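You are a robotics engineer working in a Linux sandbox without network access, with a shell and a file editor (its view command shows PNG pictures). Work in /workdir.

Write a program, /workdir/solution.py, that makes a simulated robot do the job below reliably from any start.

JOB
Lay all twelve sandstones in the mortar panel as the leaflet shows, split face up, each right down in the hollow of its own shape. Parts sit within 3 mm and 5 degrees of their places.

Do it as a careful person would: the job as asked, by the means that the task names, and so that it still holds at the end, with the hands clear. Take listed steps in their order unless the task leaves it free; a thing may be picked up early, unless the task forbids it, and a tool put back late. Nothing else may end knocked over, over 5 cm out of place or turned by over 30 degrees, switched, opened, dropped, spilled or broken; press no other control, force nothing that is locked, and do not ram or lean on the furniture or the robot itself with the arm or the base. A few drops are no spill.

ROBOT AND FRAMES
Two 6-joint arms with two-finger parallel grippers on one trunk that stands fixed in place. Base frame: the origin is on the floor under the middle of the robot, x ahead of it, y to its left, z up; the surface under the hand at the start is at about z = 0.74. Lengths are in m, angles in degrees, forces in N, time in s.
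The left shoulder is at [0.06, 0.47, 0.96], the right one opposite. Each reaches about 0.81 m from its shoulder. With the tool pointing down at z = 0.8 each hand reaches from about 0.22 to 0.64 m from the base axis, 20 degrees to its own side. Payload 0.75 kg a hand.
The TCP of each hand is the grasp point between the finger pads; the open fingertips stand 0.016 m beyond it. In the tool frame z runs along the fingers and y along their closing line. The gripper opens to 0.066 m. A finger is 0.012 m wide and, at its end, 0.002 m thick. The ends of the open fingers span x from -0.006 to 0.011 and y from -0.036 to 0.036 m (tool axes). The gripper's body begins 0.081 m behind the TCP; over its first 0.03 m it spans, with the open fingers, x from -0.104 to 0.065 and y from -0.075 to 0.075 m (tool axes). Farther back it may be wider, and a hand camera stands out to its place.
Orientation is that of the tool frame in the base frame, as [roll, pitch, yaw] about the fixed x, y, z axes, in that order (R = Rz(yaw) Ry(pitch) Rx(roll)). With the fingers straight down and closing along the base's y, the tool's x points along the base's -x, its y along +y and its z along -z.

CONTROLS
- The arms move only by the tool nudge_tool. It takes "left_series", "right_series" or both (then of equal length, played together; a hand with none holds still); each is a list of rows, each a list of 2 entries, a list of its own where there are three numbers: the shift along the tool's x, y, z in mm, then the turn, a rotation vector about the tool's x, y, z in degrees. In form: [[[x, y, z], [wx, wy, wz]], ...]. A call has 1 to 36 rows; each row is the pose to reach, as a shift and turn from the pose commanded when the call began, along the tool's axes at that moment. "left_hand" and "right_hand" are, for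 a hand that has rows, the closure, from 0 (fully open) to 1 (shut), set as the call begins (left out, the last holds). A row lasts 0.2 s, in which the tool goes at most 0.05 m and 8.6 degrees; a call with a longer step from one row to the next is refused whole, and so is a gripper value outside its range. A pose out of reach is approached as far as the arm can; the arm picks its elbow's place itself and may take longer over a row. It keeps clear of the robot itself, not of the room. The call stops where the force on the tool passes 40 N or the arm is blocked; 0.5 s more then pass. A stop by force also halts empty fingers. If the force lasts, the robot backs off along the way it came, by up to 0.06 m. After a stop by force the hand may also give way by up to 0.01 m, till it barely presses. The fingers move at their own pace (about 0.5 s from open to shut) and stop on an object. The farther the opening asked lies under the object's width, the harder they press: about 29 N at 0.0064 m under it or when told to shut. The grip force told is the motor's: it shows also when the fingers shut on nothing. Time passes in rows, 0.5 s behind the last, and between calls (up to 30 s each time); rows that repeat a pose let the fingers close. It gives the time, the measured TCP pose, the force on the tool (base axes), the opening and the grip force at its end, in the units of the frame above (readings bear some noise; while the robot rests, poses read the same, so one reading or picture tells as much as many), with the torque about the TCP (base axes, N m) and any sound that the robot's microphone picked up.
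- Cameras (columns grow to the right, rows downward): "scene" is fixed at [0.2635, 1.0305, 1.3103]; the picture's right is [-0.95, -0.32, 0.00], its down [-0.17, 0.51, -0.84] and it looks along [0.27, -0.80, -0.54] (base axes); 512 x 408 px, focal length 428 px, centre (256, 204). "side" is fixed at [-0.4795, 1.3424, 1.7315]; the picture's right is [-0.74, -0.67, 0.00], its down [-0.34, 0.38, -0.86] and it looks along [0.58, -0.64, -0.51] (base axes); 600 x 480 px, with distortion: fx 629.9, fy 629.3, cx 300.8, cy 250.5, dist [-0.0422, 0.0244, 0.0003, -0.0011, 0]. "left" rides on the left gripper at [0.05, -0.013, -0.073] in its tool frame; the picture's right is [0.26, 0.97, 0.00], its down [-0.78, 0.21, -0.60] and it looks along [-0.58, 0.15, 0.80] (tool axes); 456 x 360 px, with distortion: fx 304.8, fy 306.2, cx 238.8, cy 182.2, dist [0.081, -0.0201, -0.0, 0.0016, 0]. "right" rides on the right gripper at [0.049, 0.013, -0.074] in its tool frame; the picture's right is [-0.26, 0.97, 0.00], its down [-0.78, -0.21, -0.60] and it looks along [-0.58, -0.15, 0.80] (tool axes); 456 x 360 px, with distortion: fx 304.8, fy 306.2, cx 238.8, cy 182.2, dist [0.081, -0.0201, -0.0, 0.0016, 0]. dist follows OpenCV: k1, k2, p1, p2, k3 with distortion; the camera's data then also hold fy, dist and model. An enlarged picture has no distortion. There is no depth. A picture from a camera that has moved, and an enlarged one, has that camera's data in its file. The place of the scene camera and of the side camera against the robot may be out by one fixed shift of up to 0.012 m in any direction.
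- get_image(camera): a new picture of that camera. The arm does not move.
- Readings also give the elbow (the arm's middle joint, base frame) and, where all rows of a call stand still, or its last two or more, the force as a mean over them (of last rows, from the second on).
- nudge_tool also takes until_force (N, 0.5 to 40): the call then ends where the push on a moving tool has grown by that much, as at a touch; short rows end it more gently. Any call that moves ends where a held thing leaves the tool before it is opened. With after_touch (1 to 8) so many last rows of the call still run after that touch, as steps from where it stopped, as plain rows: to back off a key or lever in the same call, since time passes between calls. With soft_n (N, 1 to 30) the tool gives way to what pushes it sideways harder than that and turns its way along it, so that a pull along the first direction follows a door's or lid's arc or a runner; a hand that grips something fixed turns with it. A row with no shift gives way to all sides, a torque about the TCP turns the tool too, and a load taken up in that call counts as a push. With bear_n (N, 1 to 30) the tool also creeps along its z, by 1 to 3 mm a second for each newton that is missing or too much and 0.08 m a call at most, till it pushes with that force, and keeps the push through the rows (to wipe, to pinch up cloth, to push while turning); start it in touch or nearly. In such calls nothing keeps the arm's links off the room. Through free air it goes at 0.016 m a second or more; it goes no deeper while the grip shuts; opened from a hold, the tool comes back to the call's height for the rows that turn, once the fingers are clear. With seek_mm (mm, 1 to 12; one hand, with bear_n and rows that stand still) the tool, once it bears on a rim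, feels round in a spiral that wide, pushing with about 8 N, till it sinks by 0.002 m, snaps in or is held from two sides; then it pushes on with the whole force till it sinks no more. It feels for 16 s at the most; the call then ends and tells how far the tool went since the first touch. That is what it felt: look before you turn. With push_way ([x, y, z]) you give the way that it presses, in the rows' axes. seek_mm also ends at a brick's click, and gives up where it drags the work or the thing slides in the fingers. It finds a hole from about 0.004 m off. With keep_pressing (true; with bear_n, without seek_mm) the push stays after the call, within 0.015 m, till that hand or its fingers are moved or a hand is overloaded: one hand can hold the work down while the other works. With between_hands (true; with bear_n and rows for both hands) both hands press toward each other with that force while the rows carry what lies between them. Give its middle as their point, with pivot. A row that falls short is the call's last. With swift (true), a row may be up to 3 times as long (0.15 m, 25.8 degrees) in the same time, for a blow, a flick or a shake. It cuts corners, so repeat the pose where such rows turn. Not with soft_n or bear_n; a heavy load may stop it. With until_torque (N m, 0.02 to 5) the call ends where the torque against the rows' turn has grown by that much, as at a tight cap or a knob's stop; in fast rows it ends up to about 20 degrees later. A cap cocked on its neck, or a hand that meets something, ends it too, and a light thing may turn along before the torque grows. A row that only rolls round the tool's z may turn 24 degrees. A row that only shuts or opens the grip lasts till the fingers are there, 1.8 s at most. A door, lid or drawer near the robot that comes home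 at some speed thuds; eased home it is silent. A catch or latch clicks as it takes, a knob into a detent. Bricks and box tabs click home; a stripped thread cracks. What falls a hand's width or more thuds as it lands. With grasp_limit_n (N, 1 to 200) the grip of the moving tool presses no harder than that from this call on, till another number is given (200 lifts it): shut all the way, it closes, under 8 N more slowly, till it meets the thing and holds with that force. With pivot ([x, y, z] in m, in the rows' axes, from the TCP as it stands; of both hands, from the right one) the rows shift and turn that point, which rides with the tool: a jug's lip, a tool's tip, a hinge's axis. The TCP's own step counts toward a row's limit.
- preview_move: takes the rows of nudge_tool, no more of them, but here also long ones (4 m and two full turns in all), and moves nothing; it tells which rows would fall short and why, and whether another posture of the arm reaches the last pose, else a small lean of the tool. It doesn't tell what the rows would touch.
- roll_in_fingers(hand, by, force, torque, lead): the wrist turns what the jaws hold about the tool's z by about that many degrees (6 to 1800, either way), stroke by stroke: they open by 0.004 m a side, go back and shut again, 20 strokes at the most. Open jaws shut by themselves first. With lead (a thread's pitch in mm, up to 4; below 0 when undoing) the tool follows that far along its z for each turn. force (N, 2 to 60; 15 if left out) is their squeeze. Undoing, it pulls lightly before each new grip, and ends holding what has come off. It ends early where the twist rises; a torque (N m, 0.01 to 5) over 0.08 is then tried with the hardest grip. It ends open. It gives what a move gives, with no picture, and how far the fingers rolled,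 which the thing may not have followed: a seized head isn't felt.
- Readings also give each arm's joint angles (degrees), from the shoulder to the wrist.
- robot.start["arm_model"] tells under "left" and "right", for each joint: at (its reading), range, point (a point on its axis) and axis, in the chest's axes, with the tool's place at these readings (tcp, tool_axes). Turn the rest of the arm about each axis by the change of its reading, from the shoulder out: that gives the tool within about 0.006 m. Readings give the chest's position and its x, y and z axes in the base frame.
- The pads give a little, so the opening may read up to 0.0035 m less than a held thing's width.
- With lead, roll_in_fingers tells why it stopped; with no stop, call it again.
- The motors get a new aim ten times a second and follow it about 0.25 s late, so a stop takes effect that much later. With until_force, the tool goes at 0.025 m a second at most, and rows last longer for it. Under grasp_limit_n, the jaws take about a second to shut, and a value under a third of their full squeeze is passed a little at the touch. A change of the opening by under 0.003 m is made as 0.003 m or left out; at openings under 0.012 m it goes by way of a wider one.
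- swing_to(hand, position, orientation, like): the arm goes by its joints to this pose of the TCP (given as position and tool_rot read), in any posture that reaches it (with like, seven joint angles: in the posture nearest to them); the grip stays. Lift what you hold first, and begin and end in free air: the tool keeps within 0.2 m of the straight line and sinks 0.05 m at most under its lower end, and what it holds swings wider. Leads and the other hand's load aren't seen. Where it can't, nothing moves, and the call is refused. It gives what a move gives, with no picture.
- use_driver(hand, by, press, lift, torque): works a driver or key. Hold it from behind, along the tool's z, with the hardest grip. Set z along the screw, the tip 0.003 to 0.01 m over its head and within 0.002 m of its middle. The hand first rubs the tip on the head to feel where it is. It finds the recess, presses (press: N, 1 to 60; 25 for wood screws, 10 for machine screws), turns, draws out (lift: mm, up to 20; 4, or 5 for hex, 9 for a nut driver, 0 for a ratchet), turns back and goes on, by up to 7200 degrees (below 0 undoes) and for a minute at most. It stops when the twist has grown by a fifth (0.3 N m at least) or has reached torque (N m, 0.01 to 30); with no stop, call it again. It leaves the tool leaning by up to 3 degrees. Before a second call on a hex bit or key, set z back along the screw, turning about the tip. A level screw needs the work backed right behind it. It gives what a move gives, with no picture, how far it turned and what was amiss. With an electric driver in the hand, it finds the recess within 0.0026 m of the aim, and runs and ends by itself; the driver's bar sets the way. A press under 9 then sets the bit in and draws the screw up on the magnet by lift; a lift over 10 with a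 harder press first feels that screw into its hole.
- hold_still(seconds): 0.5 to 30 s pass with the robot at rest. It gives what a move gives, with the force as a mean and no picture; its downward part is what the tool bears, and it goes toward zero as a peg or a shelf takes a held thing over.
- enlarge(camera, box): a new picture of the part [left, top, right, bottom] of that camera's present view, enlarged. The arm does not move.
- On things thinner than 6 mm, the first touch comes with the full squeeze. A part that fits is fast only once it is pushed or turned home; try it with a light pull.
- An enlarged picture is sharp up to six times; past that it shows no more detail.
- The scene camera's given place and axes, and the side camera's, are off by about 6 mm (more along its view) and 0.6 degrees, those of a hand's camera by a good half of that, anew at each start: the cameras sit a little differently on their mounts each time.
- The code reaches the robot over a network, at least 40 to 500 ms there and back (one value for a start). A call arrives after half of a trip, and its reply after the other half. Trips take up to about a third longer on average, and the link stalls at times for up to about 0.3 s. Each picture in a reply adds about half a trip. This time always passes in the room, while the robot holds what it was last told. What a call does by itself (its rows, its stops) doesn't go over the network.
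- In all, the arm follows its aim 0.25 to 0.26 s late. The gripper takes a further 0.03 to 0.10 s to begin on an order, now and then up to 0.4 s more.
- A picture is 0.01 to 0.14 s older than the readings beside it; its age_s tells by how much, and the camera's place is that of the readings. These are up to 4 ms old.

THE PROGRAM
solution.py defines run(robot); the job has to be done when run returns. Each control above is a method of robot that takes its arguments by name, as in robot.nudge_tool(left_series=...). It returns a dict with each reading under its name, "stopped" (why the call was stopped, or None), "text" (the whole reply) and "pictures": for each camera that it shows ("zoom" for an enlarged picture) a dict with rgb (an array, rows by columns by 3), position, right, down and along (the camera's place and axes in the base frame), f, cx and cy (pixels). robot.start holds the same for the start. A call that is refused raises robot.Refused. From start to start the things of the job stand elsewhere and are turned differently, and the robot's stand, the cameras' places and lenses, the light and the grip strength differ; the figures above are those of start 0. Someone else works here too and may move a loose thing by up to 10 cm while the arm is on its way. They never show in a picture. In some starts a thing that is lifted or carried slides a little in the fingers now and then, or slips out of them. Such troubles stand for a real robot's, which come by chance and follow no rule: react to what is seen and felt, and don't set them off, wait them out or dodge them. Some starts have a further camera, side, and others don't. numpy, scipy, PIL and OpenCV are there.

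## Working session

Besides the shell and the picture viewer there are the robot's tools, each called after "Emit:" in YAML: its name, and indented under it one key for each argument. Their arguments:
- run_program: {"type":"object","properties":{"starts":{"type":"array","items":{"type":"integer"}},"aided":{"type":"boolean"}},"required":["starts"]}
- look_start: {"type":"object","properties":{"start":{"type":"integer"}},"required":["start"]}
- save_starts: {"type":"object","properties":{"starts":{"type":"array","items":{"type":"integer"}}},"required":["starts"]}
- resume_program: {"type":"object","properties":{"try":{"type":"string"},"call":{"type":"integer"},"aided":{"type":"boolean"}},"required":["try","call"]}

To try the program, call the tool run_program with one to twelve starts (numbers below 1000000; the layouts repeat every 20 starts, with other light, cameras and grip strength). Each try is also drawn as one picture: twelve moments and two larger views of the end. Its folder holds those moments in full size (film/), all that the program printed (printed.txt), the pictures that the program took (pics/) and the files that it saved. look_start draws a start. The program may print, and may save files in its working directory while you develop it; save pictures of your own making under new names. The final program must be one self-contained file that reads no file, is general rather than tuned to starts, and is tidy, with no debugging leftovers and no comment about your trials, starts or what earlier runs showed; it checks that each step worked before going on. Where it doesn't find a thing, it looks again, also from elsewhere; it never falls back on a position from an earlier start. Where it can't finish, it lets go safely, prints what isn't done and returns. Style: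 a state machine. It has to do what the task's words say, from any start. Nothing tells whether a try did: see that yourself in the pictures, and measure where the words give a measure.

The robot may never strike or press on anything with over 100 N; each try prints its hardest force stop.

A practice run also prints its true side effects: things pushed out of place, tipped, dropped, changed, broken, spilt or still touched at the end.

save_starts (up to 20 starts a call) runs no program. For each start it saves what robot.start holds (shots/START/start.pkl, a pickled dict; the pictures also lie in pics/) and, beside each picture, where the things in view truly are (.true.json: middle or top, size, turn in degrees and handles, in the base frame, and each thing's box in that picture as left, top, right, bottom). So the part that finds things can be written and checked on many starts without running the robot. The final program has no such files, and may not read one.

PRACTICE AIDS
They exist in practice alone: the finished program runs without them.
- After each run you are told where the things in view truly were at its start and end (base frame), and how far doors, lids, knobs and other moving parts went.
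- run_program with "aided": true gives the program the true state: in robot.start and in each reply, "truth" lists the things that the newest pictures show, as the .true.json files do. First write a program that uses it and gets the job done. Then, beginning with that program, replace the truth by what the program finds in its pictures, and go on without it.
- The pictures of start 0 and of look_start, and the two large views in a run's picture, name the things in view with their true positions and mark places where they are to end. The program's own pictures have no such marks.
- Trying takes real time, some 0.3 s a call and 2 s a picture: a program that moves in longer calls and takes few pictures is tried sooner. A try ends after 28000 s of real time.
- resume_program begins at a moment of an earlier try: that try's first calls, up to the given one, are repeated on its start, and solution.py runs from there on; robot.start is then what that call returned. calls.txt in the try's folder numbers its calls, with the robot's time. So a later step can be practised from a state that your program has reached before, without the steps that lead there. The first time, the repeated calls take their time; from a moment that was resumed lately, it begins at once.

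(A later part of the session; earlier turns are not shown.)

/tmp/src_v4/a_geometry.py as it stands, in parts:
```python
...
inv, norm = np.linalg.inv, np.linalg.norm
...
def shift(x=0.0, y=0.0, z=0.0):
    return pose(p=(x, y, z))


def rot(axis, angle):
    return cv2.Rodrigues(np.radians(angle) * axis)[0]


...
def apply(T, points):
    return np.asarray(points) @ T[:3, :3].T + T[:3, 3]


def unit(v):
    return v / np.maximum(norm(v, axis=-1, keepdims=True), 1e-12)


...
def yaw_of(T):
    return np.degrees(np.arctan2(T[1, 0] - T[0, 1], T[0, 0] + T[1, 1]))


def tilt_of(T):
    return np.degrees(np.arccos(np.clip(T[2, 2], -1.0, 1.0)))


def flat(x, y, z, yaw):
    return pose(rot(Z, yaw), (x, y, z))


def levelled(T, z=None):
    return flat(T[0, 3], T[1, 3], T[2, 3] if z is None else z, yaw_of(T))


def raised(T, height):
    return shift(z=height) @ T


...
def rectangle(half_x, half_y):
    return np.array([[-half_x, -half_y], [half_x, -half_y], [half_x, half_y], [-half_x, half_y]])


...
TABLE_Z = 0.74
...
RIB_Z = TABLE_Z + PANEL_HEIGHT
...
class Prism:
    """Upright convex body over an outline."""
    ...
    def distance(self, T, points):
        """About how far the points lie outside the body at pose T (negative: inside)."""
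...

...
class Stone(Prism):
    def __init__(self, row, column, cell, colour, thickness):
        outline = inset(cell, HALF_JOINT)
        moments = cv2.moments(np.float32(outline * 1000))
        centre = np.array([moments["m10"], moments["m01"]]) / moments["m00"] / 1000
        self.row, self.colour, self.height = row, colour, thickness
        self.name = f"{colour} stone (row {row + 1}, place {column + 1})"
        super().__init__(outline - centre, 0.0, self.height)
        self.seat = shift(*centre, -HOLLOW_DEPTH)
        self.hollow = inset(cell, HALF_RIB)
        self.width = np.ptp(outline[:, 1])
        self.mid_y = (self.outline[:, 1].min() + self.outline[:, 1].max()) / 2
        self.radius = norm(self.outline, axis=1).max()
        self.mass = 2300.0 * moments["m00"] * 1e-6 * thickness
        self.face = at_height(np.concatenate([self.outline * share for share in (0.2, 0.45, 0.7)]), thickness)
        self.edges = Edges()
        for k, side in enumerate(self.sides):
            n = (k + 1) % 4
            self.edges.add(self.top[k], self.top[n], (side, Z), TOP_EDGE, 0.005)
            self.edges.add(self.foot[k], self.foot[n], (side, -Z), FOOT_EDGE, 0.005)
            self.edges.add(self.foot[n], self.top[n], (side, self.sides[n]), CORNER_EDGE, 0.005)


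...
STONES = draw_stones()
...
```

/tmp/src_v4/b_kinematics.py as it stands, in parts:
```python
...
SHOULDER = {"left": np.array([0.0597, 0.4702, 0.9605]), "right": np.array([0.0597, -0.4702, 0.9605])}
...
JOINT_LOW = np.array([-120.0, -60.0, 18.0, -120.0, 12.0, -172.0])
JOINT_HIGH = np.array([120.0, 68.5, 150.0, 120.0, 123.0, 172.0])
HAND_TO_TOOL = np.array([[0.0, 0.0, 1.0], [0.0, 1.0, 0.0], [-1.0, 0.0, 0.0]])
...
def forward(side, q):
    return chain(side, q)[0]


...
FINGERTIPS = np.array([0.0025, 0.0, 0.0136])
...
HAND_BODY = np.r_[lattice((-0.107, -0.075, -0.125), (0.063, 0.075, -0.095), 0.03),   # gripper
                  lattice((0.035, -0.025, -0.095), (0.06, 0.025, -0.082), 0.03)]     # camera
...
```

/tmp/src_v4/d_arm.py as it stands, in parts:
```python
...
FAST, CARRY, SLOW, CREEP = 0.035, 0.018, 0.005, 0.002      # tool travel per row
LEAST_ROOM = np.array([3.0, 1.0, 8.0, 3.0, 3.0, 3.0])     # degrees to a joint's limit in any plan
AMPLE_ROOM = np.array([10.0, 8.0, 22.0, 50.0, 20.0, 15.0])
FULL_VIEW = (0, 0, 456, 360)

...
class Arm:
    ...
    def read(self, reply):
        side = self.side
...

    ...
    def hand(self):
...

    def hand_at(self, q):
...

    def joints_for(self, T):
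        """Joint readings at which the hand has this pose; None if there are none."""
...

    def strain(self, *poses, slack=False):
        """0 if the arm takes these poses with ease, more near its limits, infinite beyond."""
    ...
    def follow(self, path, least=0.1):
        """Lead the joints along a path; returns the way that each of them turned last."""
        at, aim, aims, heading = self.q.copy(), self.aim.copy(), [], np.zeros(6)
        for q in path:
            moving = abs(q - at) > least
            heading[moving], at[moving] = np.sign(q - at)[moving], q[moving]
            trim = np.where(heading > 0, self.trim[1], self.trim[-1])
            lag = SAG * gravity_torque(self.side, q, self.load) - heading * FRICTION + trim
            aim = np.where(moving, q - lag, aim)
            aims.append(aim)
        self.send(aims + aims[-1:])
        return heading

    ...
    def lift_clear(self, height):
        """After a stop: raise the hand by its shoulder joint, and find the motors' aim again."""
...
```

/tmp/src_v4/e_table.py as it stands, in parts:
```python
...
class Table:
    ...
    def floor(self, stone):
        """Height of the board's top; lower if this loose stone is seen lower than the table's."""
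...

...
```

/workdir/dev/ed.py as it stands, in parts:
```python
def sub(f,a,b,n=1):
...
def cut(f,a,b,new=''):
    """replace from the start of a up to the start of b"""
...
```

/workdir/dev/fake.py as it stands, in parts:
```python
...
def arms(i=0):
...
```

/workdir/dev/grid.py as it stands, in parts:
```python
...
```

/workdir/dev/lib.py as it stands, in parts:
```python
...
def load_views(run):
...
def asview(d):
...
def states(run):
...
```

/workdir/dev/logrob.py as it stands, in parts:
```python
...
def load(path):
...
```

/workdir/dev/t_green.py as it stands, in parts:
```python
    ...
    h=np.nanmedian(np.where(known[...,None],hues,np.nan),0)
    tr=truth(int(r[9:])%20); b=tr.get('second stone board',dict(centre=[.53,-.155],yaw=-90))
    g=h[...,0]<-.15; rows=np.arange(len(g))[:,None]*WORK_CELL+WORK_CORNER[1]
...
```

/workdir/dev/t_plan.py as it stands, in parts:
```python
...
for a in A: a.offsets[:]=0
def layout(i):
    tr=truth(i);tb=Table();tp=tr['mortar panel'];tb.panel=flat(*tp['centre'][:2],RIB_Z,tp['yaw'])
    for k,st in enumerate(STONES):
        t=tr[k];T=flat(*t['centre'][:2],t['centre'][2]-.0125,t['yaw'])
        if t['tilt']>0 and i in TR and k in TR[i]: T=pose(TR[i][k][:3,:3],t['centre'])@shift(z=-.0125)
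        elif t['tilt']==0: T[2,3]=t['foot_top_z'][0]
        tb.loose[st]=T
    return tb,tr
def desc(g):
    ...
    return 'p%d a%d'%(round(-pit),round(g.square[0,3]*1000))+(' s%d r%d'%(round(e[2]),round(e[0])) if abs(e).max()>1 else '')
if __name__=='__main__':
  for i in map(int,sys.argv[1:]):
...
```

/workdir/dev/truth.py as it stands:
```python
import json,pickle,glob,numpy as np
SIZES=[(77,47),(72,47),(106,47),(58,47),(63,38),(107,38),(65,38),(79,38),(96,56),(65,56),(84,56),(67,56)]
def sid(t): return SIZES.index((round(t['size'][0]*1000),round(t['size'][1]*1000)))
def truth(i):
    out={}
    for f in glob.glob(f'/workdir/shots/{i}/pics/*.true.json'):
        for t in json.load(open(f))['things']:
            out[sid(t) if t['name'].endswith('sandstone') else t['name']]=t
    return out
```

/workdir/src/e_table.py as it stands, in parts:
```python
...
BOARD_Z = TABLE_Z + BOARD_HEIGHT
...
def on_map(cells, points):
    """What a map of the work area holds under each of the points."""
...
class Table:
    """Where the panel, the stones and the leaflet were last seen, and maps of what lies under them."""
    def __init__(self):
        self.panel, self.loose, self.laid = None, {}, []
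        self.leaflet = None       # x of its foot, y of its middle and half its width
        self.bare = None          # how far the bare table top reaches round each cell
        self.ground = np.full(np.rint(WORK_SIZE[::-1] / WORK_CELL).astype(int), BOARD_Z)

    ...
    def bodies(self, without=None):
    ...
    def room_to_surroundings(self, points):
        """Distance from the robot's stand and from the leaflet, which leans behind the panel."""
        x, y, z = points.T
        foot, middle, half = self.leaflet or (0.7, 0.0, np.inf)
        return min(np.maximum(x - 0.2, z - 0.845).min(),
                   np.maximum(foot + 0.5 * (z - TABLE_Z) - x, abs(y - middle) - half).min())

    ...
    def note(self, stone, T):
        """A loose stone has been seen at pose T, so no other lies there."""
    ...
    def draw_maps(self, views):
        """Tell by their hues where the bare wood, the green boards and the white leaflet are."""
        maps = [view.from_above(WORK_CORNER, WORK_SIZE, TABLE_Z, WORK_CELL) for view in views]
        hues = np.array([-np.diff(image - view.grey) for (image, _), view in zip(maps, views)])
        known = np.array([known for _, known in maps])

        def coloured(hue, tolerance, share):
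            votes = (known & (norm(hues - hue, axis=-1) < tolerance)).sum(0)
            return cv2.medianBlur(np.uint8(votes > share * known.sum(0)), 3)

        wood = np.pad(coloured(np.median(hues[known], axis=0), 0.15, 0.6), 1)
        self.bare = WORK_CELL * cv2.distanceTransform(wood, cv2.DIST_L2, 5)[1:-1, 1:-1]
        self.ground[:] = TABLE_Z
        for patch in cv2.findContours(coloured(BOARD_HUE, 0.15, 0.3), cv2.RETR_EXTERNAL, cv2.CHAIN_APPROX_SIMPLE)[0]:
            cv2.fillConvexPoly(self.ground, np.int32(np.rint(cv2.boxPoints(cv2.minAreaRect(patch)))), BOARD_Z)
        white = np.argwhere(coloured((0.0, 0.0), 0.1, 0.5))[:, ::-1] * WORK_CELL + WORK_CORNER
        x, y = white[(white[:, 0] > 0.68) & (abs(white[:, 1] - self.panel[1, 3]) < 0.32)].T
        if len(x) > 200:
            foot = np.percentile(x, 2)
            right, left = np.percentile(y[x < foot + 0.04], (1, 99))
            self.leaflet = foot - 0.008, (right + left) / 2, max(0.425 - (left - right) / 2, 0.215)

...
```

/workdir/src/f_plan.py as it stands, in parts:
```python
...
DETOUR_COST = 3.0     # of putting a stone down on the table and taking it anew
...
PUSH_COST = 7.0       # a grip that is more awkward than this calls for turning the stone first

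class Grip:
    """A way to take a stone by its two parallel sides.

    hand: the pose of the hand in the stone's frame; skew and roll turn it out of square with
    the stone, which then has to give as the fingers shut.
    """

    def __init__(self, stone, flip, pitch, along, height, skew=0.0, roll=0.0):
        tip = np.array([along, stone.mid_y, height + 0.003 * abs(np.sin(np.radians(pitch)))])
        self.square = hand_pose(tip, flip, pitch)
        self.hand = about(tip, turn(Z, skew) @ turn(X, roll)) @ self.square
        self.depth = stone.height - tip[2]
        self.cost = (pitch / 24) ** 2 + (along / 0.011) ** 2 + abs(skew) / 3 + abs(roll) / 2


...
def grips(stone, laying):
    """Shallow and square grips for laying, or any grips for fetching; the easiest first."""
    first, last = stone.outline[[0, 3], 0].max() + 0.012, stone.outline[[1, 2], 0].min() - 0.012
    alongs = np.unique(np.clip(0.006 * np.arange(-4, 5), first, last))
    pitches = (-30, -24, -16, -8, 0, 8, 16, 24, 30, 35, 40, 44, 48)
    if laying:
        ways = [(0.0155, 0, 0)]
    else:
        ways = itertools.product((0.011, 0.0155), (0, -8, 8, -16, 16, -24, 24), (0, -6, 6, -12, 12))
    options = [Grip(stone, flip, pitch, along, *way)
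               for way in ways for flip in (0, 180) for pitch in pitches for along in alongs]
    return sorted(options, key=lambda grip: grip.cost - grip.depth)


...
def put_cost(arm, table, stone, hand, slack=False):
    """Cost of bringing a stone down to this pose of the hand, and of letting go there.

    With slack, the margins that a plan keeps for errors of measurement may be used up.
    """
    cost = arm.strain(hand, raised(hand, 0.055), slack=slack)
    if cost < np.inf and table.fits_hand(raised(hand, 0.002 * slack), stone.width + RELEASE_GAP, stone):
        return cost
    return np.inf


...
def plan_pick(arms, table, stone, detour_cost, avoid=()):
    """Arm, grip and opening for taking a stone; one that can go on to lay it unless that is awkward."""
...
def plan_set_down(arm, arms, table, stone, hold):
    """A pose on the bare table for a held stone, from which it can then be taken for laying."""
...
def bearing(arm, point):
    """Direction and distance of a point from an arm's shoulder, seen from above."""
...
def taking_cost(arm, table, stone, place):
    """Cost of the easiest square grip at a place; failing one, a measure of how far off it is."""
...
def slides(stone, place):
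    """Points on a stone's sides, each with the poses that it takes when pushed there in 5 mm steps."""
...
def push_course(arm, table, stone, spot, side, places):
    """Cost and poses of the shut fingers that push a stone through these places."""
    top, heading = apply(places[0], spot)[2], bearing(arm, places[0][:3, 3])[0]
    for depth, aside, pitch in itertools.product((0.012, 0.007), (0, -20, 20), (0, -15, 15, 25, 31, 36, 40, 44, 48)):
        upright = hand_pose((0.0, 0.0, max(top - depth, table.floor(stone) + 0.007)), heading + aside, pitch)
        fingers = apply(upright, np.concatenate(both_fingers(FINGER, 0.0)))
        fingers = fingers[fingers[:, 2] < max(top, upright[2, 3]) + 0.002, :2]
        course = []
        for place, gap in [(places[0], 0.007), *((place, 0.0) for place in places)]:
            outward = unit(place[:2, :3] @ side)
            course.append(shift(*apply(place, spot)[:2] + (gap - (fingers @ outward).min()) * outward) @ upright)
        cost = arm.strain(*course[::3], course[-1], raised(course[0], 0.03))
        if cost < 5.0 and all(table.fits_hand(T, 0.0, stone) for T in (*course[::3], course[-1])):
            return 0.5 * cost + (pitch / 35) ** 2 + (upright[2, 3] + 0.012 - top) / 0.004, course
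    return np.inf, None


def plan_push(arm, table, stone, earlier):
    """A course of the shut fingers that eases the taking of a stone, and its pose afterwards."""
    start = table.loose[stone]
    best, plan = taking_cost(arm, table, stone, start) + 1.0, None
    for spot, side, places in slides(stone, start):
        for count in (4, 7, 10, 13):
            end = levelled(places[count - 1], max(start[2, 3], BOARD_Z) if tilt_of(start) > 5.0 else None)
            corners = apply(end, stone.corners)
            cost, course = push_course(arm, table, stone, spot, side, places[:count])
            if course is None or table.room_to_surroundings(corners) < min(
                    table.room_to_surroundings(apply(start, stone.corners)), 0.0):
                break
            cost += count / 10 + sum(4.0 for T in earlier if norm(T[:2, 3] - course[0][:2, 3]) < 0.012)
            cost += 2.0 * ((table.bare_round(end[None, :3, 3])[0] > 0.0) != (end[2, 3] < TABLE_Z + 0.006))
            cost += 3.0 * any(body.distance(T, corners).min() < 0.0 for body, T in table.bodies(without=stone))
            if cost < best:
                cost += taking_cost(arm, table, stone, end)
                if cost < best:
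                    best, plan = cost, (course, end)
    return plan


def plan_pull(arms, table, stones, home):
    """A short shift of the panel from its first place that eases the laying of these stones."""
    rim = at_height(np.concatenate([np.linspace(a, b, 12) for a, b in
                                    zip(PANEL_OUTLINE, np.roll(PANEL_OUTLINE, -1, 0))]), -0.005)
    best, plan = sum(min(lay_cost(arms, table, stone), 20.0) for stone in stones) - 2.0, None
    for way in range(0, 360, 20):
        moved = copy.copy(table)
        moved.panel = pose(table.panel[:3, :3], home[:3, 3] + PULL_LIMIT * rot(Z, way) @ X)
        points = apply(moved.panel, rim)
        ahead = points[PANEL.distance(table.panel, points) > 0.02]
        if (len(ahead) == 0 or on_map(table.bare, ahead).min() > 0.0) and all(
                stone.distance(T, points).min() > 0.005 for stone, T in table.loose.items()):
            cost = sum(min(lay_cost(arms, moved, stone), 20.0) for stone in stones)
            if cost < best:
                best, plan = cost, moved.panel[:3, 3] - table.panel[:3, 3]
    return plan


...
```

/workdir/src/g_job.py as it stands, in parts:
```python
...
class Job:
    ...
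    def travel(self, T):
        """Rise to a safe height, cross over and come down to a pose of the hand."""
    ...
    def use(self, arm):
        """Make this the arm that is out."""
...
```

```bash
cd /workdir/dev; python - <<'E'
from ed import *
f='e_table.py'
sub(f,"self.leaflet = None       # x of its foot, y of its middle and half its width","self.leaflet = 0.7, 0.0, np.inf    # x of its foot, y of its middle and half its width")
sub(f,"self.bare = None          # how far","self.bare = None                   # how far")
sub(f,"self.leaflet or (0.7, 0.0, np.inf)","self.leaflet")
sub(f,"        if len(x) > 200:\n","        self.leaflet = 0.7, self.panel[1, 3], 0.3\n        if len(x) > 200:\n")
f='f_plan.py'
sub(f,"itertools.product((0.012, 0.007), (0, -20, 20)","itertools.product((0.012, 0.008, 0.005), (0, -20, 20)")
sub(f,"max(top - depth, table.floor(stone) + 0.007))","top - depth)")
sub(f,"(upright[2, 3] + 0.012 - top) / 0.004","(0.012 - depth) / 0.004")
cut(f,"def plan_push","def plan_pull",'''def plan_push(arm, table, stone, earlier):
    """A course of the shut fingers that eases the taking of a stone, and its pose afterwards."""
    def trespass(T):
        """How far the stone reaches into the leaflet's room and, if it lies low, into a board."""
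        on_board = on_map(table.ground, apply(T, stone.face)) > T[2, 3] + 0.007
        return np.array([max(-table.room_to_surroundings(apply(T, stone.corners)), 0.0), on_board.sum()])

    start = table.loose[stone]
    best, plan = taking_cost(arm, table, stone, start) + 1.0, None
    for spot, side, places in slides(stone, start):
        for count in (4, 7, 10, 13):
            end = places[count - 1]
            if (trespass(end) > trespass(start)).any():
                break
            cost, course = push_course(arm, table, stone, spot, side, places[:count])
            if course is None:
                break
            end = levelled(end, on_map(table.ground, end[None, :3, 3])[0])
            cost += count / 10 + sum(4.0 for T in earlier if norm(T[:2, 3] - course[0][:2, 3]) < 0.012)
            cost += 2.0 * (abs(end[2, 3] - start[2, 3]) > 0.009)
            cost += 3.0 * any(body.distance(T, apply(end, stone.corners)).min() < 0.0
                              for body, T in table.bodies(without=stone))
            if cost < best:
                cost += taking_cost(arm, table, stone, end)
                if cost < best:
                    best, plan = cost, (course, end)
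    return plan


''')
E
cat > mkworlds.py <<'E'
from lib import *
import os
W={}
for d in sorted(glob.glob('/workdir/runs/01[157]_*')):
    r=os.path.basename(d); S=[s for s in states(r) if s['name']=='survey']
    if not S: continue
    V=load_views(r); views=[asview(V[n]) for n in S[0]['views']]; i=int(r[9:])%20
    tb=Table(); tp=truth(i)['mortar panel']; tb.panel=flat(*tp['centre'][:2],RIB_Z,tp['yaw']); tb.draw_maps(views)
    W[i]=dict(bare=tb.bare,ground=tb.ground,leaflet=tb.leaflet); print(r,np.array(tb.leaflet)*1000,(tb.ground>TABLE_Z).sum()*25e-6)
pickle.dump(W,open('/workdir/view/worlds.pkl','wb'))
E
python mkworlds.py
cat > t_moved.py <<'E'
from t_plan import *
cv2.setNumThreads(1)
WORLDS=pickle.load(open('/workdir/view/worlds.pkl','rb'))
def world(i):
    tb,tr=layout(i); tb.__dict__.update(copy.deepcopy(WORLDS[i])); b=tr.get('second stone board',dict(centre=[.54,-.16],yaw=-92))
    B=Prism(rectangle(.128,.143),0,.012); T=flat(*b['centre'][:2],TABLE_Z,b['yaw'])
    return tb,lambda p:(BOARD_Z if B.distance(T,[[p[0],p[1],.745]])[0]<0 else TABLE_Z) if p[1]<tb.panel[1,3] else on_map(tb.ground,p[None])[0]
def attempt(tb,height,st,dz,rooms=3):
    pushes=[]; log=''
    while True:
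        pp=plan_pick(A,tb,st,DETOUR_COST); P=tb.loose[st]; arm=min(A,key=lambda a:norm(SHOULDER[a.side]-P[:3,3]))
        if (pp is None or pp[1].cost>PUSH_COST and len(pushes)<2) and len(pushes)<8:
            s=plan_push(arm,tb,st,pushes)
            if s: pushes.append(s[0][0]); E=s[1]; tb.loose[st]=levelled(E,height(E[:3,3])+dz); log+=' push->%d,%d,%d'%(E[0,3]*1000,E[1,3]*1000,yaw_of(E)); continue
        if pp is None and rooms:
            spot=P[:2,3]+.06*unit(SHOULDER[arm.side][:2]-P[:2,3])
            o=min((o for o in tb.loose if o is not st),key=lambda o:norm(tb.loose[o][:2,3]-spot))
            if norm(tb.loose[o][:2,3]-spot)<.16: del tb.loose[o]; rooms-=1; log+=' -%d'%STONES.index(o); continue
        return pp,log
def trial(i,k,rng,run=True):
    tb,height=world(i); st=STONES[k]
    for j in range(k): del tb.loose[STONES[j]]; tb.laid.append(STONES[j])
    T0=tb.loose[st]
    for _ in range(100):
        a=rng.uniform(0,360); p=T0[:3,3]+rng.uniform(.05,.09)*rot(Z,a)@X; T=flat(p[0],p[1],height(p),yaw_of(T0))
        pts=apply(T,np.concatenate([np.linspace(a,b,8) for a,b in zip(st.top,np.roll(st.top,-1,0))])-.015*Z)
        if all(b.distance(U,pts).min()>.004 for b,U in tb.bodies(st)) and tb.room_to_surroundings(pts)>0 and max(height(q) for q in pts)<=height(p): break
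    else: return
    dz=rng.uniform(-.004,.003); tb.loose[st]=raised(T,dz)
    if not run: return tb,height,dz
    r0=min(bearing(a,p)[1] for a in A)
    pp,log=attempt(tb,height,st,dz); P=tb.loose[st]
    res='FAIL' if pp is None else '%s %s %.0f'%(pp[0].side[0],desc(pp[1]),pp[1].cost)
    if pp and pp[1] not in grips(st,True):
        pp[0].q=pp[0].joints_for(raised(P@pp[1].hand,.03)); del tb.loose[st]
        d=plan_set_down(pp[0],A,tb,st,inv(pp[1].square)); res+=' NOSPOT' if d is None else ' t%d'%tilt_of(d)
    print(i,k,'%d,%d,%d yaw %d r %d'%(*(T[:3,3]*1000),yaw_of(T),r0*1000),log,'=>',res,flush=True)
if __name__=='__main__':
    seed=int(sys.argv[1]); rng=np.random.default_rng(seed)
    for n in range(int(sys.argv[2])): trial(n%20,int(rng.choice(eval(sys.argv[3]))),rng)
E
export OMP_NUM_THREADS=1; time (python t_moved.py 1 40 "[0]" > /tmp/m1.txt & python t_moved.py 2 40 "[0]" > /tmp/m2.txt; wait); cat /tmp/m1.txt /tmp/m2.txt | sort -k7 -n | awk '$7>680' | cut -c1-150;  cat /tmp/m1.txt /tmp/m2.txt | wc -l; cat /tmp/m1.txt /tmp/m2.txt | grep -c FAIL; cat /tmp/m1.txt /tmp/m2.txt | grep -c NOSPOT
```

```text
011_start1 [722. 195. 215.] 0.16615000000000002
011_start10 [702. 240. 215.] 0.165075
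011_start13 [707.   210.62 215.62] 0.16492500000000002
011_start14 [712.  127.5 217.5] 0.16287500000000002
011_start3 [707.  192.5 217.5] 0.16540000000000002
011_start4 [712.  147.5 217.5] 0.16695000000000002
011_start5 [707.   229.05 215.  ] 0.1658
011_start6 [687.   176.02 218.98] 0.160075
011_start7 [702.  132.5 217.5] 0.16075
011_start8 [717.  107.5 217.5] 0.158
015_start11 [707.   216.32 218.68] 0.159975
015_start12 [727.  117.5 217.5] 0.16225
015_start16 [702. 130. 220.] 0.166
015_start17 [702. 180. 220.] 0.158475
015_start18 [697.   288.77 221.22] 0.167225
015_start19 [707.   92.5 217.5] 0.15557500000000002
015_start9 [697. 240. 225.] 0.162225
017_start15 [697. 130. 220.] 0.16110000000000002
017_start20 [717.  157.5 217.5] 0.15610000000000002
017_start21 [722.   198.33 216.67] 0.16275
017_start22 [717.  237.5 215. ] 0.16055
017_start23 [707. 190. 225.] 0.160925
017_start26 [687.  167.5 222.5] 0.159925
017_start33 [707.   211.62 216.62] 0.1578
017_start34 [712. 130. 215.] 0.1628
7 0 636,-98,752 yaw -130 r 686  => r p-30 a6 2 t0
11 0 580,-22,752 yaw 28 r 687  => r p-30 a-6 2 t0
16 0 596,-40,752 yaw -86 r 687  push->612,-43,-119 => r p40 a0 3 t0
13 0 578,-17,752 yaw -83 r 688  push->565,-16,-116 => r p-30 a0 2 t0
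11 0 593,-33,752 yaw 28 r 689  => r p35 a0 2 t0
0 0 610,-52,752 yaw 166 r 691  push->629,-56,-162 => r p40 a6 3 t0
8 0 647,-95,752 yaw 6 r 697  => r p40 a-6 3 t0
10 0 658,-108,752 yaw -29 r 699  push->608,-84,4 => r p-30 a0 2 t0
0 0 612,-33,752 yaw 166 r 704  push->631,-37,-162 => r p40 a12 4 t0
18 0 617,-38,752 yaw -107 r 705  => r p44 a12 5 t0
9 0 612,-29,752 yaw 40 r 706  => r p35 a-6 2 t0
0 0 631,-52,752 yaw 166 r 708  push->650,-56,-162 => r p44 a6 4 t0
15 0 656,-84,752 yaw -88 r 710  => r p40 a18 s-24 r6 16 t0
18 0 618,-31,752 yaw -107 r 710  => r p44 a6 s-8 r0 6 t0
0 0 632,-47,752 yaw 166 r 711  push->660,-49,-146 => r p44 a6 4 t0
2 0 665,-96,752 yaw 59 r 711  => r p44 a-6 4 t0
15 0 675,-112,752 yaw -88 r 712  => r p40 a6 s-24 r12 17 t0
13 0 668,-90,752 yaw -83 r 717  -5 -10 -4 => FAIL
10 0 637,-39,752 yaw -29 r 720  push->673,-47,9 -5 => r p48 a-18 s16 r0 12 t0
5 0 618,-15,752 yaw -83 r 720  => l p48 a-18 s24 r0 15 t0
15 0 670,-85,752 yaw -88 r 721  -5 => r p40 a19 s-24 r12 20 t0
2 0 647,-52,752 yaw 59 r 721  => r p40 a-18 5 t0
10 0 651,-55,752 yaw -29 r 722  push->662,-60,-16 => r p48 a-12 s24 r6 16 t0
3 0 709,-152,740 yaw -24 r 723  => r p48 a-18 s24 r0 15 t0
16 0 638,-34,752 yaw -86 r 724  -5 => r p44 a12 s-24 r12 19 t0
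2 0 649,-48,752 yaw 59 r 724  => r p40 a-12 s-8 r0 7 t0
5 0 629,-19,752 yaw -83 r 726  => l p48 a-18 s24 r12 21 t0
4 0 719,-159,740 yaw 2 r 729  => r p48 a-18 7 t0
5 0 634,-20,752 yaw -83 r 729  => l p48 a-24 s24 r12 23 t0
8 0 719,-160,740 yaw 6 r 729  push->721,-168,22 => r p40 a-12 s8 r-6 10 t0
1 0 680,-84,752 yaw 98 r 730  push->681,-59,74 => r p48 a-24 s-24 r0 17 t0
18 0 660,54,752 yaw -107 r 730  push->657,30,-81 => l p48 a-18 s24 r6 18 t0
2 0 649,-36,752 yaw 59 r 731  push->642,-32,43 => r p44 a-6 4 t0
1 0 681,-80,752 yaw 98 r 733  -5 -4 => FAIL
6 0 744,-204,740 yaw -176 r 734  -10 => r p48 a18 7 t0
15 0 712,-131,740 yaw -88 r 735  -10 -5 => FAIL
5 0 641,-20,752 yaw -83 r 735  -5 -10 -3 => FAIL
14 0 727,-149,740 yaw -89 r 741  -5 -10 => FAIL
16 0 666,-43,752 yaw -86 r 741  -5 -10 => FAIL
18 0 654,25,752 yaw -107 r 742  push->651,1,-81 -5 => FAIL
14 0 734,-157,740 yaw -89 r 743  -5 -10 => FAIL
1 0 719,-125,740 yaw 98 r 744  -5 -10 -4 => FAIL
14 0 727,-133,740 yaw -89 r 748  -5 -10 => FAIL
9 0 712,-101,740 yaw 40 r 749  -10 => r p48 a-24 9 t0
7 0 744,-155,740 yaw -130 r 753  -10 => FAIL
11 0 715,-95,740 yaw 28 r 755  => r p48 a-24 s-8 r6 14 t0
6 0 718,-98,740 yaw -176 r 756  -5 -10 => FAIL
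17 0 724,-106,740 yaw -125 r 757  -4 -10 => FAIL
4 0 730,-119,740 yaw 2 r 757  -10 => r p48 a-24 s16 r12 20 t0
9 0 712,-71,740 yaw 40 r 764  -10 -5 => FAIL
17 0 724,-91,740 yaw -125 r 765  -4 -5 => FAIL
3 0 739,-111,740 yaw -24 r 768  -10 => FAIL
6 0 752,-134,740 yaw -176 r 770  -10 -5 => FAIL
3 0 733,-93,740 yaw -24 r 771  -10 => FAIL
9 0 703,-46,740 yaw 40 r 771  -10 -5 => FAIL
80
19
0
real	1m2.918s
user	1m47.495s
sys	0m0.102s
```

```bash
cd /workdir/dev; cat > /tmp/lim.py <<'E'
def tweak(job):
    job.table.leaflet=(0.71,0.13,0.215); job.table.ground=Table().ground
    def test():
        arm=job.use(job.arms[1])
        base=np.array([5.,60,42,0,18,0]); job.travel(arm.hand_at(base))
        for q2 in (66,67.5,68.5,69,69.5,70,70.5,68,69.5):
            q=base.copy(); q[1]=q2; q[2]=38
            try:
                arm.follow(list(np.linspace(arm.q,q,6)[1:]))
                note('   want',q,'got',np.round(arm.q,2).tolist(),'aim',np.round(arm.aim,2).tolist(),arm.hand[:3,3]*1000,arm.reply['right_contact_force'])
            except Exception as e: note('   EXC',repr(e))
        arm.lift_clear(.9)
        return None
    job.start=test
E
python - <<'E'
from lib import *
for q2 in (60,66,70.5):
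    print(forward('right',[5,q2,38,0,18,0])[:3,3])
E
python resume.py 017_start34 324 pick /tmp/lim.py
```

```text
[ 0.82 -0.4   0.93]
[ 0.82 -0.4   0.85]
[ 0.8  -0.4   0.79]
call 107 pick 324.3
```

```bash
cd /workdir/dev; sed -i 's/\[5.,60,42,0,18,0\]/[10.,60,34,0,32,0]/; s/q\[2\]=38/q[2]=32/' /tmp/lim.py; python - <<'E'
from lib import *
for q2 in (60,66,70.5):
    T=forward('right',[10,q2,32,0,32,0])@shift(*FINGERTIPS); print(T[:3,3]*1000,apply(T,HAND_BODY)[:,2].min())
E
python resume.py 017_start34 324 pick /tmp/lim.py
```

```text
[ 813.38 -337.31  926.55] 0.9226639923807431
[ 805.76 -338.65  846.74] 0.8534877080464798
[ 794.67 -340.61  787.65] 0.802333871869173
call 107 pick 324.3
```

Emit:
resume_program:
  try: "017_start34"
  call: 107

```text
start 34: the program ran to its end; ended at 352 s after 12 calls; force stops 0; side effects: none; picture: runs/020_start34/film.png
truly, at the start (base frame, m): mortar panel middle [0.5, 0.13, 0.753], turned -90.0 degrees; orange sandstone middle [0.382, -0.266, 0.764], turned 145.0 degrees; cream sandstone middle [0.53, 0.527, 0.764], turned 87.0 degrees; brown sandstone middle [0.626, -0.287, 0.765], turned 114.0 degrees; yellow sandstone middle [0.681, 0.552, 0.762], turned -117.0 degrees; beige sandstone middle [0.536, -0.303, 0.764], turned 19.0 degrees; red sandstone middle [0.574, -0.149, 0.765], turned 42.0 degrees; yellow sandstone middle [0.397, 0.564, 0.764], turned -118.0 degrees; cream sandstone middle [0.657, 0.413, 0.764], turned -16.0 degrees; brown sandstone middle [0.675, -0.156, 0.762], turned -89.0 degrees; yellow sandstone middle [0.389, 0.413, 0.764], turned -87.0 degrees; beige sandstone middle [0.516, 0.425, 0.764], turned -11.0 degrees; orange sandstone middle [0.403, -0.164, 0.765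], turned -115.0 degrees; second stone board middle [0.523, -0.198, 0.746], turned -89.0 degrees; teal t-shirt middle [0.445, -0.498, 0.762], its own corners (two of the hem, then the upper outer ends) [[0.468, -0.549, 0.743], [0.439, -0.494, 0.742], [0.507, -0.466, 0.741], [0.33, -0.542, 0.741]], the middle of its top edge [0.41, -0.453, 0.742], 22% lying open
truly, at the end (base frame, m): mortar panel middle [0.467, 0.144, 0.753], turned -89.0 degrees; orange sandstone middle [0.382, -0.266, 0.764], turned 145.0 degrees; cream sandstone middle [0.53, 0.527, 0.764], turned 87.0 degrees; brown sandstone middle [0.626, -0.287, 0.765], turned 114.0 degrees; yellow sandstone middle [0.681, 0.552, 0.762], turned -117.0 degrees; beige sandstone middle [0.536, -0.303, 0.764], turned 19.0 degrees; red sandstone middle [0.574, -0.149, 0.765], turned 42.0 degrees; yellow sandstone middle [0.397, 0.564, 0.764], turned -118.0 degrees; cream sandstone middle [0.657, 0.413, 0.764], turned -16.0 degrees; brown sandstone middle [0.675, -0.156, 0.762], turned -89.0 degrees; yellow sandstone middle [0.389, 0.413, 0.764], turned -87.0 degrees; beige sandstone middle [0.516, 0.425, 0.764], turned -11.0 degrees; orange sandstone middle [0.403, -0.164, 0.765], turned -115.0 degrees; first stone board middle [0.53, 0.465, 0.746], turned -90.0 degrees; second stone board middle [0.523, -0.198, 0.746], turned -89.0 degrees; teal t-shirt middle [0.445, -0.498, 0.762], its own corners (two of the hem, then the upper outer ends) [[0.468, -0.549, 0.743], [0.439, -0.494, 0.742], [0.507, -0.466, 0.741], [0.33, -0.542, 0.741]], the middle of its top edge [0.41, -0.453, 0.742], 22% lying open
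Not laid: brown stone (row 1, place 1), yellow stone (row 1, place 2), beige stone (row 1, place 3), orange stone (row 1, place 4), beige stone (row 2, place 1), red stone (row 2, place 2), yellow stone (row 2, place 3), cream stone (row 2, place 4), orange stone (row 3, place 1), cream stone (row 3, place 2), brown stone (row 3, place 3), yellow stone (row 3, place 4)
```

```bash
cd /workdir; grep -v "^     v" runs/020_start34/notes.txt | cut -c1-420
```

```text
-- test 0 right t=324
   want [10. 66. 32.  0. 32.  0.] got [9.9, 65.7, 32.5, -0.1, 31.3, 0.5] aim [9.75, 65.27, 30.83, 0.1, 31.5, 0.29] [ 808.8 -334.   852.5] [-12.9, -1.8, 0.1]
   want [10.  67.5 32.   0.  32.   0. ] got [9.9, 67.3, 32.1, 0.2, 31.7, -0.5] aim [9.75, 66.77, 30.83, 0.1, 31.73, -0.35] [ 806.  -334.2  833.3] [-8.3, -1.7, 1.4]
   want [10.  68.5 32.   0.  32.   0. ] got [9.9, 68.6, 31.4, -0.1, 32.1, 0.4] aim [9.75, 67.77, 30.84, -0.02, 31.68, 0.35] [ 804.4 -335.1  820.7] [-9.5, -1.7, 2.0]
   want [10. 69. 32.  0. 32.  0.] got [9.9, 69.1, 32.1, -0.1, 32.0, -0.4] aim [9.75, 68.19, 31.88, -0.02, 31.54, -0.27] [ 800.9 -335.6  808.3] [0.7, 1.0, 0.5]
   want [10.  69.5 32.   0.  32.   0. ] got [9.9, 69.6, 31.5, 0.2, 31.9, 0.2] aim [9.75, 68.69, 30.84, -0.02, 31.54, 0.27] [ 802.1 -335.   807.4] [3.2, 0.3, 1.0]
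   want [10. 70. 32.  0. 32.  0.] got [9.8, 69.8, 32.5, -0.3, 31.6, 0.2] aim [9.75, 69.19, 31.88, -0.02, 31.75, -0.27] [ 798.9 -336.9  797.7] [2.1, 1.0, 2.3]
   want [10.  70.5 32.   0.  32.   0. ] got [9.9, 70.5, 31.8, -0.3, 31.9, 0.1] aim [10.17, 69.77, 30.84, 0.04, 31.67, -0.27] [ 798.7 -335.7  793.3] [-0.8, -0.9, 1.3]
   want [10. 68. 32.  0. 32.  0.] got [9.9, 68.0, 32.5, 0.3, 31.6, -0.4] aim [10.17, 65.67, 31.8, 0.04, 31.74, -0.27] [ 803.  -333.6  820.5] [14.1, 2.2, -3.6]
   want [10.  69.5 32.   0.  32.   0. ] got [10.0, 69.5, 31.9, -0.3, 31.9, 0.4] aim [10.17, 68.77, 30.84, -0.04, 31.66, 0.27] [ 800.5 -334.8  804.9] [-13.5, -2.5, 1.3]
```

```bash
cd /workdir/dev; export OMP_NUM_THREADS=1; python - <<'E'
import re
s=open('t_plan.py').read()
if 'WORLDS' not in s:
    s=s.replace("def layout(i):\n    tr=truth(i);tb=Table();","WORLDS=pickle.load(open('/workdir/view/worlds.pkl','rb'))\ndef layout(i):\n    tr=truth(i);tb=Table();tb.__dict__.update(copy.deepcopy(WORLDS[i]));")
    open('t_plan.py','w').write(s)
E
(python t_plan.py 0 1 2 3 4 5 6 7 8 9 > /tmp/p_old1.txt & python t_plan.py 10 11 12 13 14 15 16 17 18 19 > /tmp/p_old2.txt; wait)
python - <<'E'
from ed import *
sub('b_kinematics.py','[120.0, 68.5,','[120.0, 70.7,')
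sub('d_arm.py','LEAST_ROOM = np.array([3.0, 1.0,','LEAST_ROOM = np.array([3.0, 0.7,')
sub('d_arm.py','FULL_VIEW =','HIGHEST_AIM = np.array([174.9, 69.9, 177.9, 174.9, 125.9, 174.9])\nFULL_VIEW =')
sub('d_arm.py','aim = np.where(moving, q - lag, aim)','aim = np.where(moving, np.minimum(q - lag, HIGHEST_AIM), aim)')
f='f_plan.py'
sub(f,'cost = arm.strain(hand, raised(hand, 0.055), slack=slack)','cost = arm.strain(raised(hand, 0.0 if slack else -0.013), raised(hand, 0.055), slack=slack)')
cut(f,'        self.cost = (pitch / 24)','    if laying:\n','''        overhang = max(stone.grip_span[0] - along, along - stone.grip_span[1], 0.0)
        self.cost = (pitch / 24) ** 2 + (along / 0.011) ** 2 + abs(skew) / 3 + abs(roll) / 2 + overhang / 0.001


@functools.cache
def grips(stone, laying):
    """Shallow and square grips for laying, or any grips for fetching; the easiest first."""
    alongs = np.unique(np.clip(0.006 * np.arange(-4, 5), *stone.grip_span))
    pitches = (-30, -24, -16, -8, 0, 8, 16, 24, 30, 35, 40, 44, 48)
''')
sub(f,"    else:\n        ways = itertools.product((0.011","    else:\n        alongs, pitches = (alongs[0] - 0.005, *alongs, alongs[-1] + 0.005), (*pitches, 51)\n        ways = itertools.product((0.011")
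sub(f,"(0, -15, 15, 25, 31, 36, 40, 44, 48)):","PUSH_PITCHES):")
sub(f,"\n\n\nclass Grip:","\nPUSH_PITCHES = (0, -15, 15, 25, 31, 36, 40, 44, 48, 51)\n\n\nclass Grip:")
sub('a_geometry.py',"        self.radius = norm(","        self.grip_span = self.outline[[0, 3], 0].max() + 0.012, self.outline[[1, 2], 0].min() - 0.012\n        self.radius = norm(")
E
(python t_plan.py 0 1 2 3 4 5 6 7 8 9 > /tmp/p_new1.txt & python t_plan.py 10 11 12 13 14 15 16 17 18 19 > /tmp/p_new2.txt; wait); cat /tmp/p_old?.txt > /tmp/a; cat /tmp/p_new?.txt > /tmp/b; paste -d'\n' /tmp/a /tmp/b | grep -v "lay" | grep -o " 0:[^ ]*\( [aso][^ :]*\| r-\?[0-9][^ :]*\)*" | paste - - ; paste -d'\n' /tmp/a /tmp/b | grep lay | head -16
time (python t_moved.py 1 40 "[0]" > /tmp/m1.txt & python t_moved.py 2 40 "[0]" > /tmp/m2.txt; wait); cat /tmp/m1.txt /tmp/m2.txt | sort -k7 -n | awk '$7>709' | cut -c1-150;  cat /tmp/m1.txt /tmp/m2.txt | grep -c FAIL; cat /tmp/m1.txt /tmp/m2.txt | grep -c NOSPOT
```

```text
 0:rf[p40 a12]	 0:rf[p40 a6]
 0:rf[p-30 a0 s-8 r-12]	 0:rf[p-30 a0 s-8 r-12]
 0:rf	 0:rf
 0:rf[p40 a-6 s24 r0]	 0:rf[p40 a-6 s24 r0]
 0:rf[p40 a-6]	 0:rf[p40 a-6]
 0:rf[p35 a6 s-16 r12]	 0:rf[p40 a12 s-24 r0]
 0:rf[p48 a6]	 0:rf[p48 a6]
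 0:rf[p48 a12]	 0:rf[p48 a12]
 0:rf	 0:rf
 0:rf	 0:rf
 0:rf[p-30 a-6 s0 r12]	 0:rf[p-30 a-6 s0 r12]
 0:rf	 0:rf
 0:rf[p40 a-6]	 0:rf[p40 a-6]
 0:rf[p35 a6 s-8 r12]	 0:rf[p44 a6 s-16 r0]
 0:rf[p35 a6 s-16 r12]	 0:rf[p40 a12 s-24 r0]
 0:rf[p-24 a0 s0 r12]	 0:rf[p-30 a6 s0 r6]
 0:rf[p40 a6 s-16 r0]	 0:rf[p40 a6 s-16 r0]
 0:rf	 0:rf
 0:lf[p35 a0 s16 r12]	 0:lf[p44 a-6 s24 r0]
 0:rf[p-24 a6 s0 r12]	 0:rf[p-24 a6 s0 r12]
0 12s lay [0.0, 0.0, 0.0, 0.4, 0.0, 0.0, 0.0, 0.4, 0.0, 0.0, 0.0, 0.4] 
0 17s lay [0.0, 0.0, 0.0, 0.4, 0.0, 0.0, 0.0, 0.4, 0.0, 0.0, 0.0, 0.4] 
1 1s lay [0.0, 0.0, 0.3, 2.8, 0.0, 0.0, 0.0, 0.1, 0.0, 0.0, 0.0, 0.0] 
1 1s lay [0.0, 0.0, 0.2, 2.5, 0.0, 0.0, 0.0, 0.1, 0.0, 0.0, 0.0, 0.0] 
2 1s lay [0.0, 0.0, 0.2, 2.6, 0.0, 0.0, 0.0, 0.2, 0.0, 0.0, 0.0, 0.0] 
2 1s lay [0.0, 0.0, 0.1, 2.3, 0.0, 0.0, 0.0, 0.1, 0.0, 0.0, 0.0, 0.0] 
3 1s lay [0.0, 0.0, 0.0, 0.0, 0.0, 0.0, 0.0, 0.4, 0.0, 0.0, 0.4, 3.4] 
3 1s lay [0.0, 0.0, 0.0, 0.0, 0.0, 0.0, 0.0, 0.4, 0.0, 0.0, 0.4, 3.1] 
4 1s lay [4.1, 0.5, 0.0, 0.0, 2.0, 0.1, 0.0, 0.0, 0.6, 0.0, 0.0, 0.0] 
4 1s lay [3.9, 0.5, 0.0, 0.0, 1.9, 0.1, 0.0, 0.0, 0.5, 0.0, 0.0, 0.0] 
5 1s lay [0.4, 0.0, 0.0, 0.0, 0.1, 0.0, 0.0, 0.0, 0.0, 0.0, 0.0, 0.0] 
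5 1s lay [0.4, 0.0, 0.0, 0.0, 0.1, 0.0, 0.0, 0.0, 0.0, 0.0, 0.0, 0.0] 
6 1s lay [0.0, 0.0, 1.1, 8.7, 0.0, 0.0, 0.1, 1.0, 0.0, 0.0, 0.0, 0.1] 
6 1s lay [0.0, 0.0, 1.0, 8.3, 0.0, 0.0, 0.1, 1.0, 0.0, 0.0, 0.0, 0.1] 
7 1s lay [0.0, 0.0, 1.0, 8.0, 0.0, 0.0, 0.1, 1.0, 0.0, 0.0, 0.0, 0.1] 
7 1s lay [0.0, 0.0, 1.0, 7.6, 0.0, 0.0, 0.1, 1.0, 0.0, 0.0, 0.0, 0.1] 
15 0 656,-84,752 yaw -88 r 710  push->644,-82,-121 => r p40 a6 3 t0
18 0 618,-31,752 yaw -107 r 710  => r p44 a12 5 t0
0 0 632,-47,752 yaw 166 r 711  push->660,-49,-146 => r p44 a6 4 t0
2 0 665,-96,752 yaw 59 r 711  => r p44 a-6 4 t0
15 0 675,-112,752 yaw -88 r 712  => r p40 a6 s-24 r12 17 t0
13 0 668,-90,752 yaw -83 r 717  => r p44 a6 s-24 r12 18 t0
10 0 637,-39,752 yaw -29 r 720  push->588,-15,4 => r p44 a-12 5 t0
5 0 618,-15,752 yaw -83 r 720  => l p51 a-6 s24 r0 13 t0
15 0 670,-85,752 yaw -88 r 721  => r p35 a24 s-24 r12 26 t0
2 0 647,-52,752 yaw 59 r 721  => r p40 a-12 4 t0
10 0 651,-55,752 yaw -29 r 722  push->601,-31,4 => r p40 a-6 3 t0
3 0 709,-152,740 yaw -24 r 723  push->733,-157,1 => r p48 a-24 9 t0
16 0 638,-34,752 yaw -86 r 724  => r p35 a24 s-24 r12 26 t0
2 0 649,-48,752 yaw 59 r 724  => r p40 a-18 5 t0
5 0 629,-19,752 yaw -83 r 726  => l p51 a-18 s24 r0 15 t0
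4 0 719,-159,740 yaw 2 r 729  => r p48 a-12 5 t0
5 0 634,-20,752 yaw -83 r 729  => l p51 a-24 s24 r0 17 t0
8 0 719,-160,740 yaw 6 r 729  => r p44 a0 s8 r0 6 t0
1 0 680,-84,752 yaw 98 r 730  push->681,-59,74 => r p51 a-24 s-16 r0 15 t0
18 0 660,54,752 yaw -107 r 730  push->657,30,-81 => l p51 a-12 s24 r0 14 t0
2 0 649,-36,752 yaw 59 r 731  => r p44 a-6 s-8 r0 6 t0
1 0 681,-80,752 yaw 98 r 733  push->682,-55,74 => r p48 a-24 s-8 r-12 17 t0
6 0 744,-204,740 yaw -176 r 734  => r p35 a24 s16 r0 17 t0
15 0 712,-131,740 yaw -88 r 735  -10 -5 => FAIL
5 0 641,-20,752 yaw -83 r 735  => l p51 a-24 s24 r12 23 t0
14 0 727,-149,740 yaw -89 r 741  -5 -10 => FAIL
16 0 666,-43,752 yaw -86 r 741  -5 -10 => FAIL
18 0 654,25,752 yaw -107 r 742  push->654,-10,-68 => l p51 a-29 s16 r0 22 t0
14 0 734,-157,740 yaw -89 r 743  -5 -10 => FAIL
1 0 719,-125,740 yaw 98 r 744  -5 -10 -4 => FAIL
14 0 727,-133,740 yaw -89 r 748  -5 -10 => FAIL
9 0 712,-101,740 yaw 40 r 749  => r p40 a-24 s-8 r-12 16 t0
7 0 744,-155,740 yaw -130 r 753  => r p44 a19 s-16 r12 18 t0
11 0 715,-95,740 yaw 28 r 755  => r p51 a-18 s-8 r0 10 t0
6 0 718,-98,740 yaw -176 r 756  -5 => r p51 a18 s16 r0 13 t0
17 0 724,-106,740 yaw -125 r 757  => r p48 a24 s-16 r0 19 t0
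4 0 730,-119,740 yaw 2 r 757  => r p51 a-24 s8 r0 12 t0
9 0 712,-71,740 yaw 40 r 764  -10 => r p51 a-24 9 t0
17 0 724,-91,740 yaw -125 r 765  => r p51 a24 s-24 r0 22 t0
3 0 739,-111,740 yaw -24 r 768  -10 => FAIL
6 0 752,-134,740 yaw -176 r 770  -10 -5 => FAIL
3 0 733,-93,740 yaw -24 r 771  -10 => FAIL
9 0 703,-46,740 yaw 40 r 771  -10 => r p51 a-29 s-8 r6 22 t0
9
0
real	0m54.807s
user	1m37.315s
sys	0m0.201s
```

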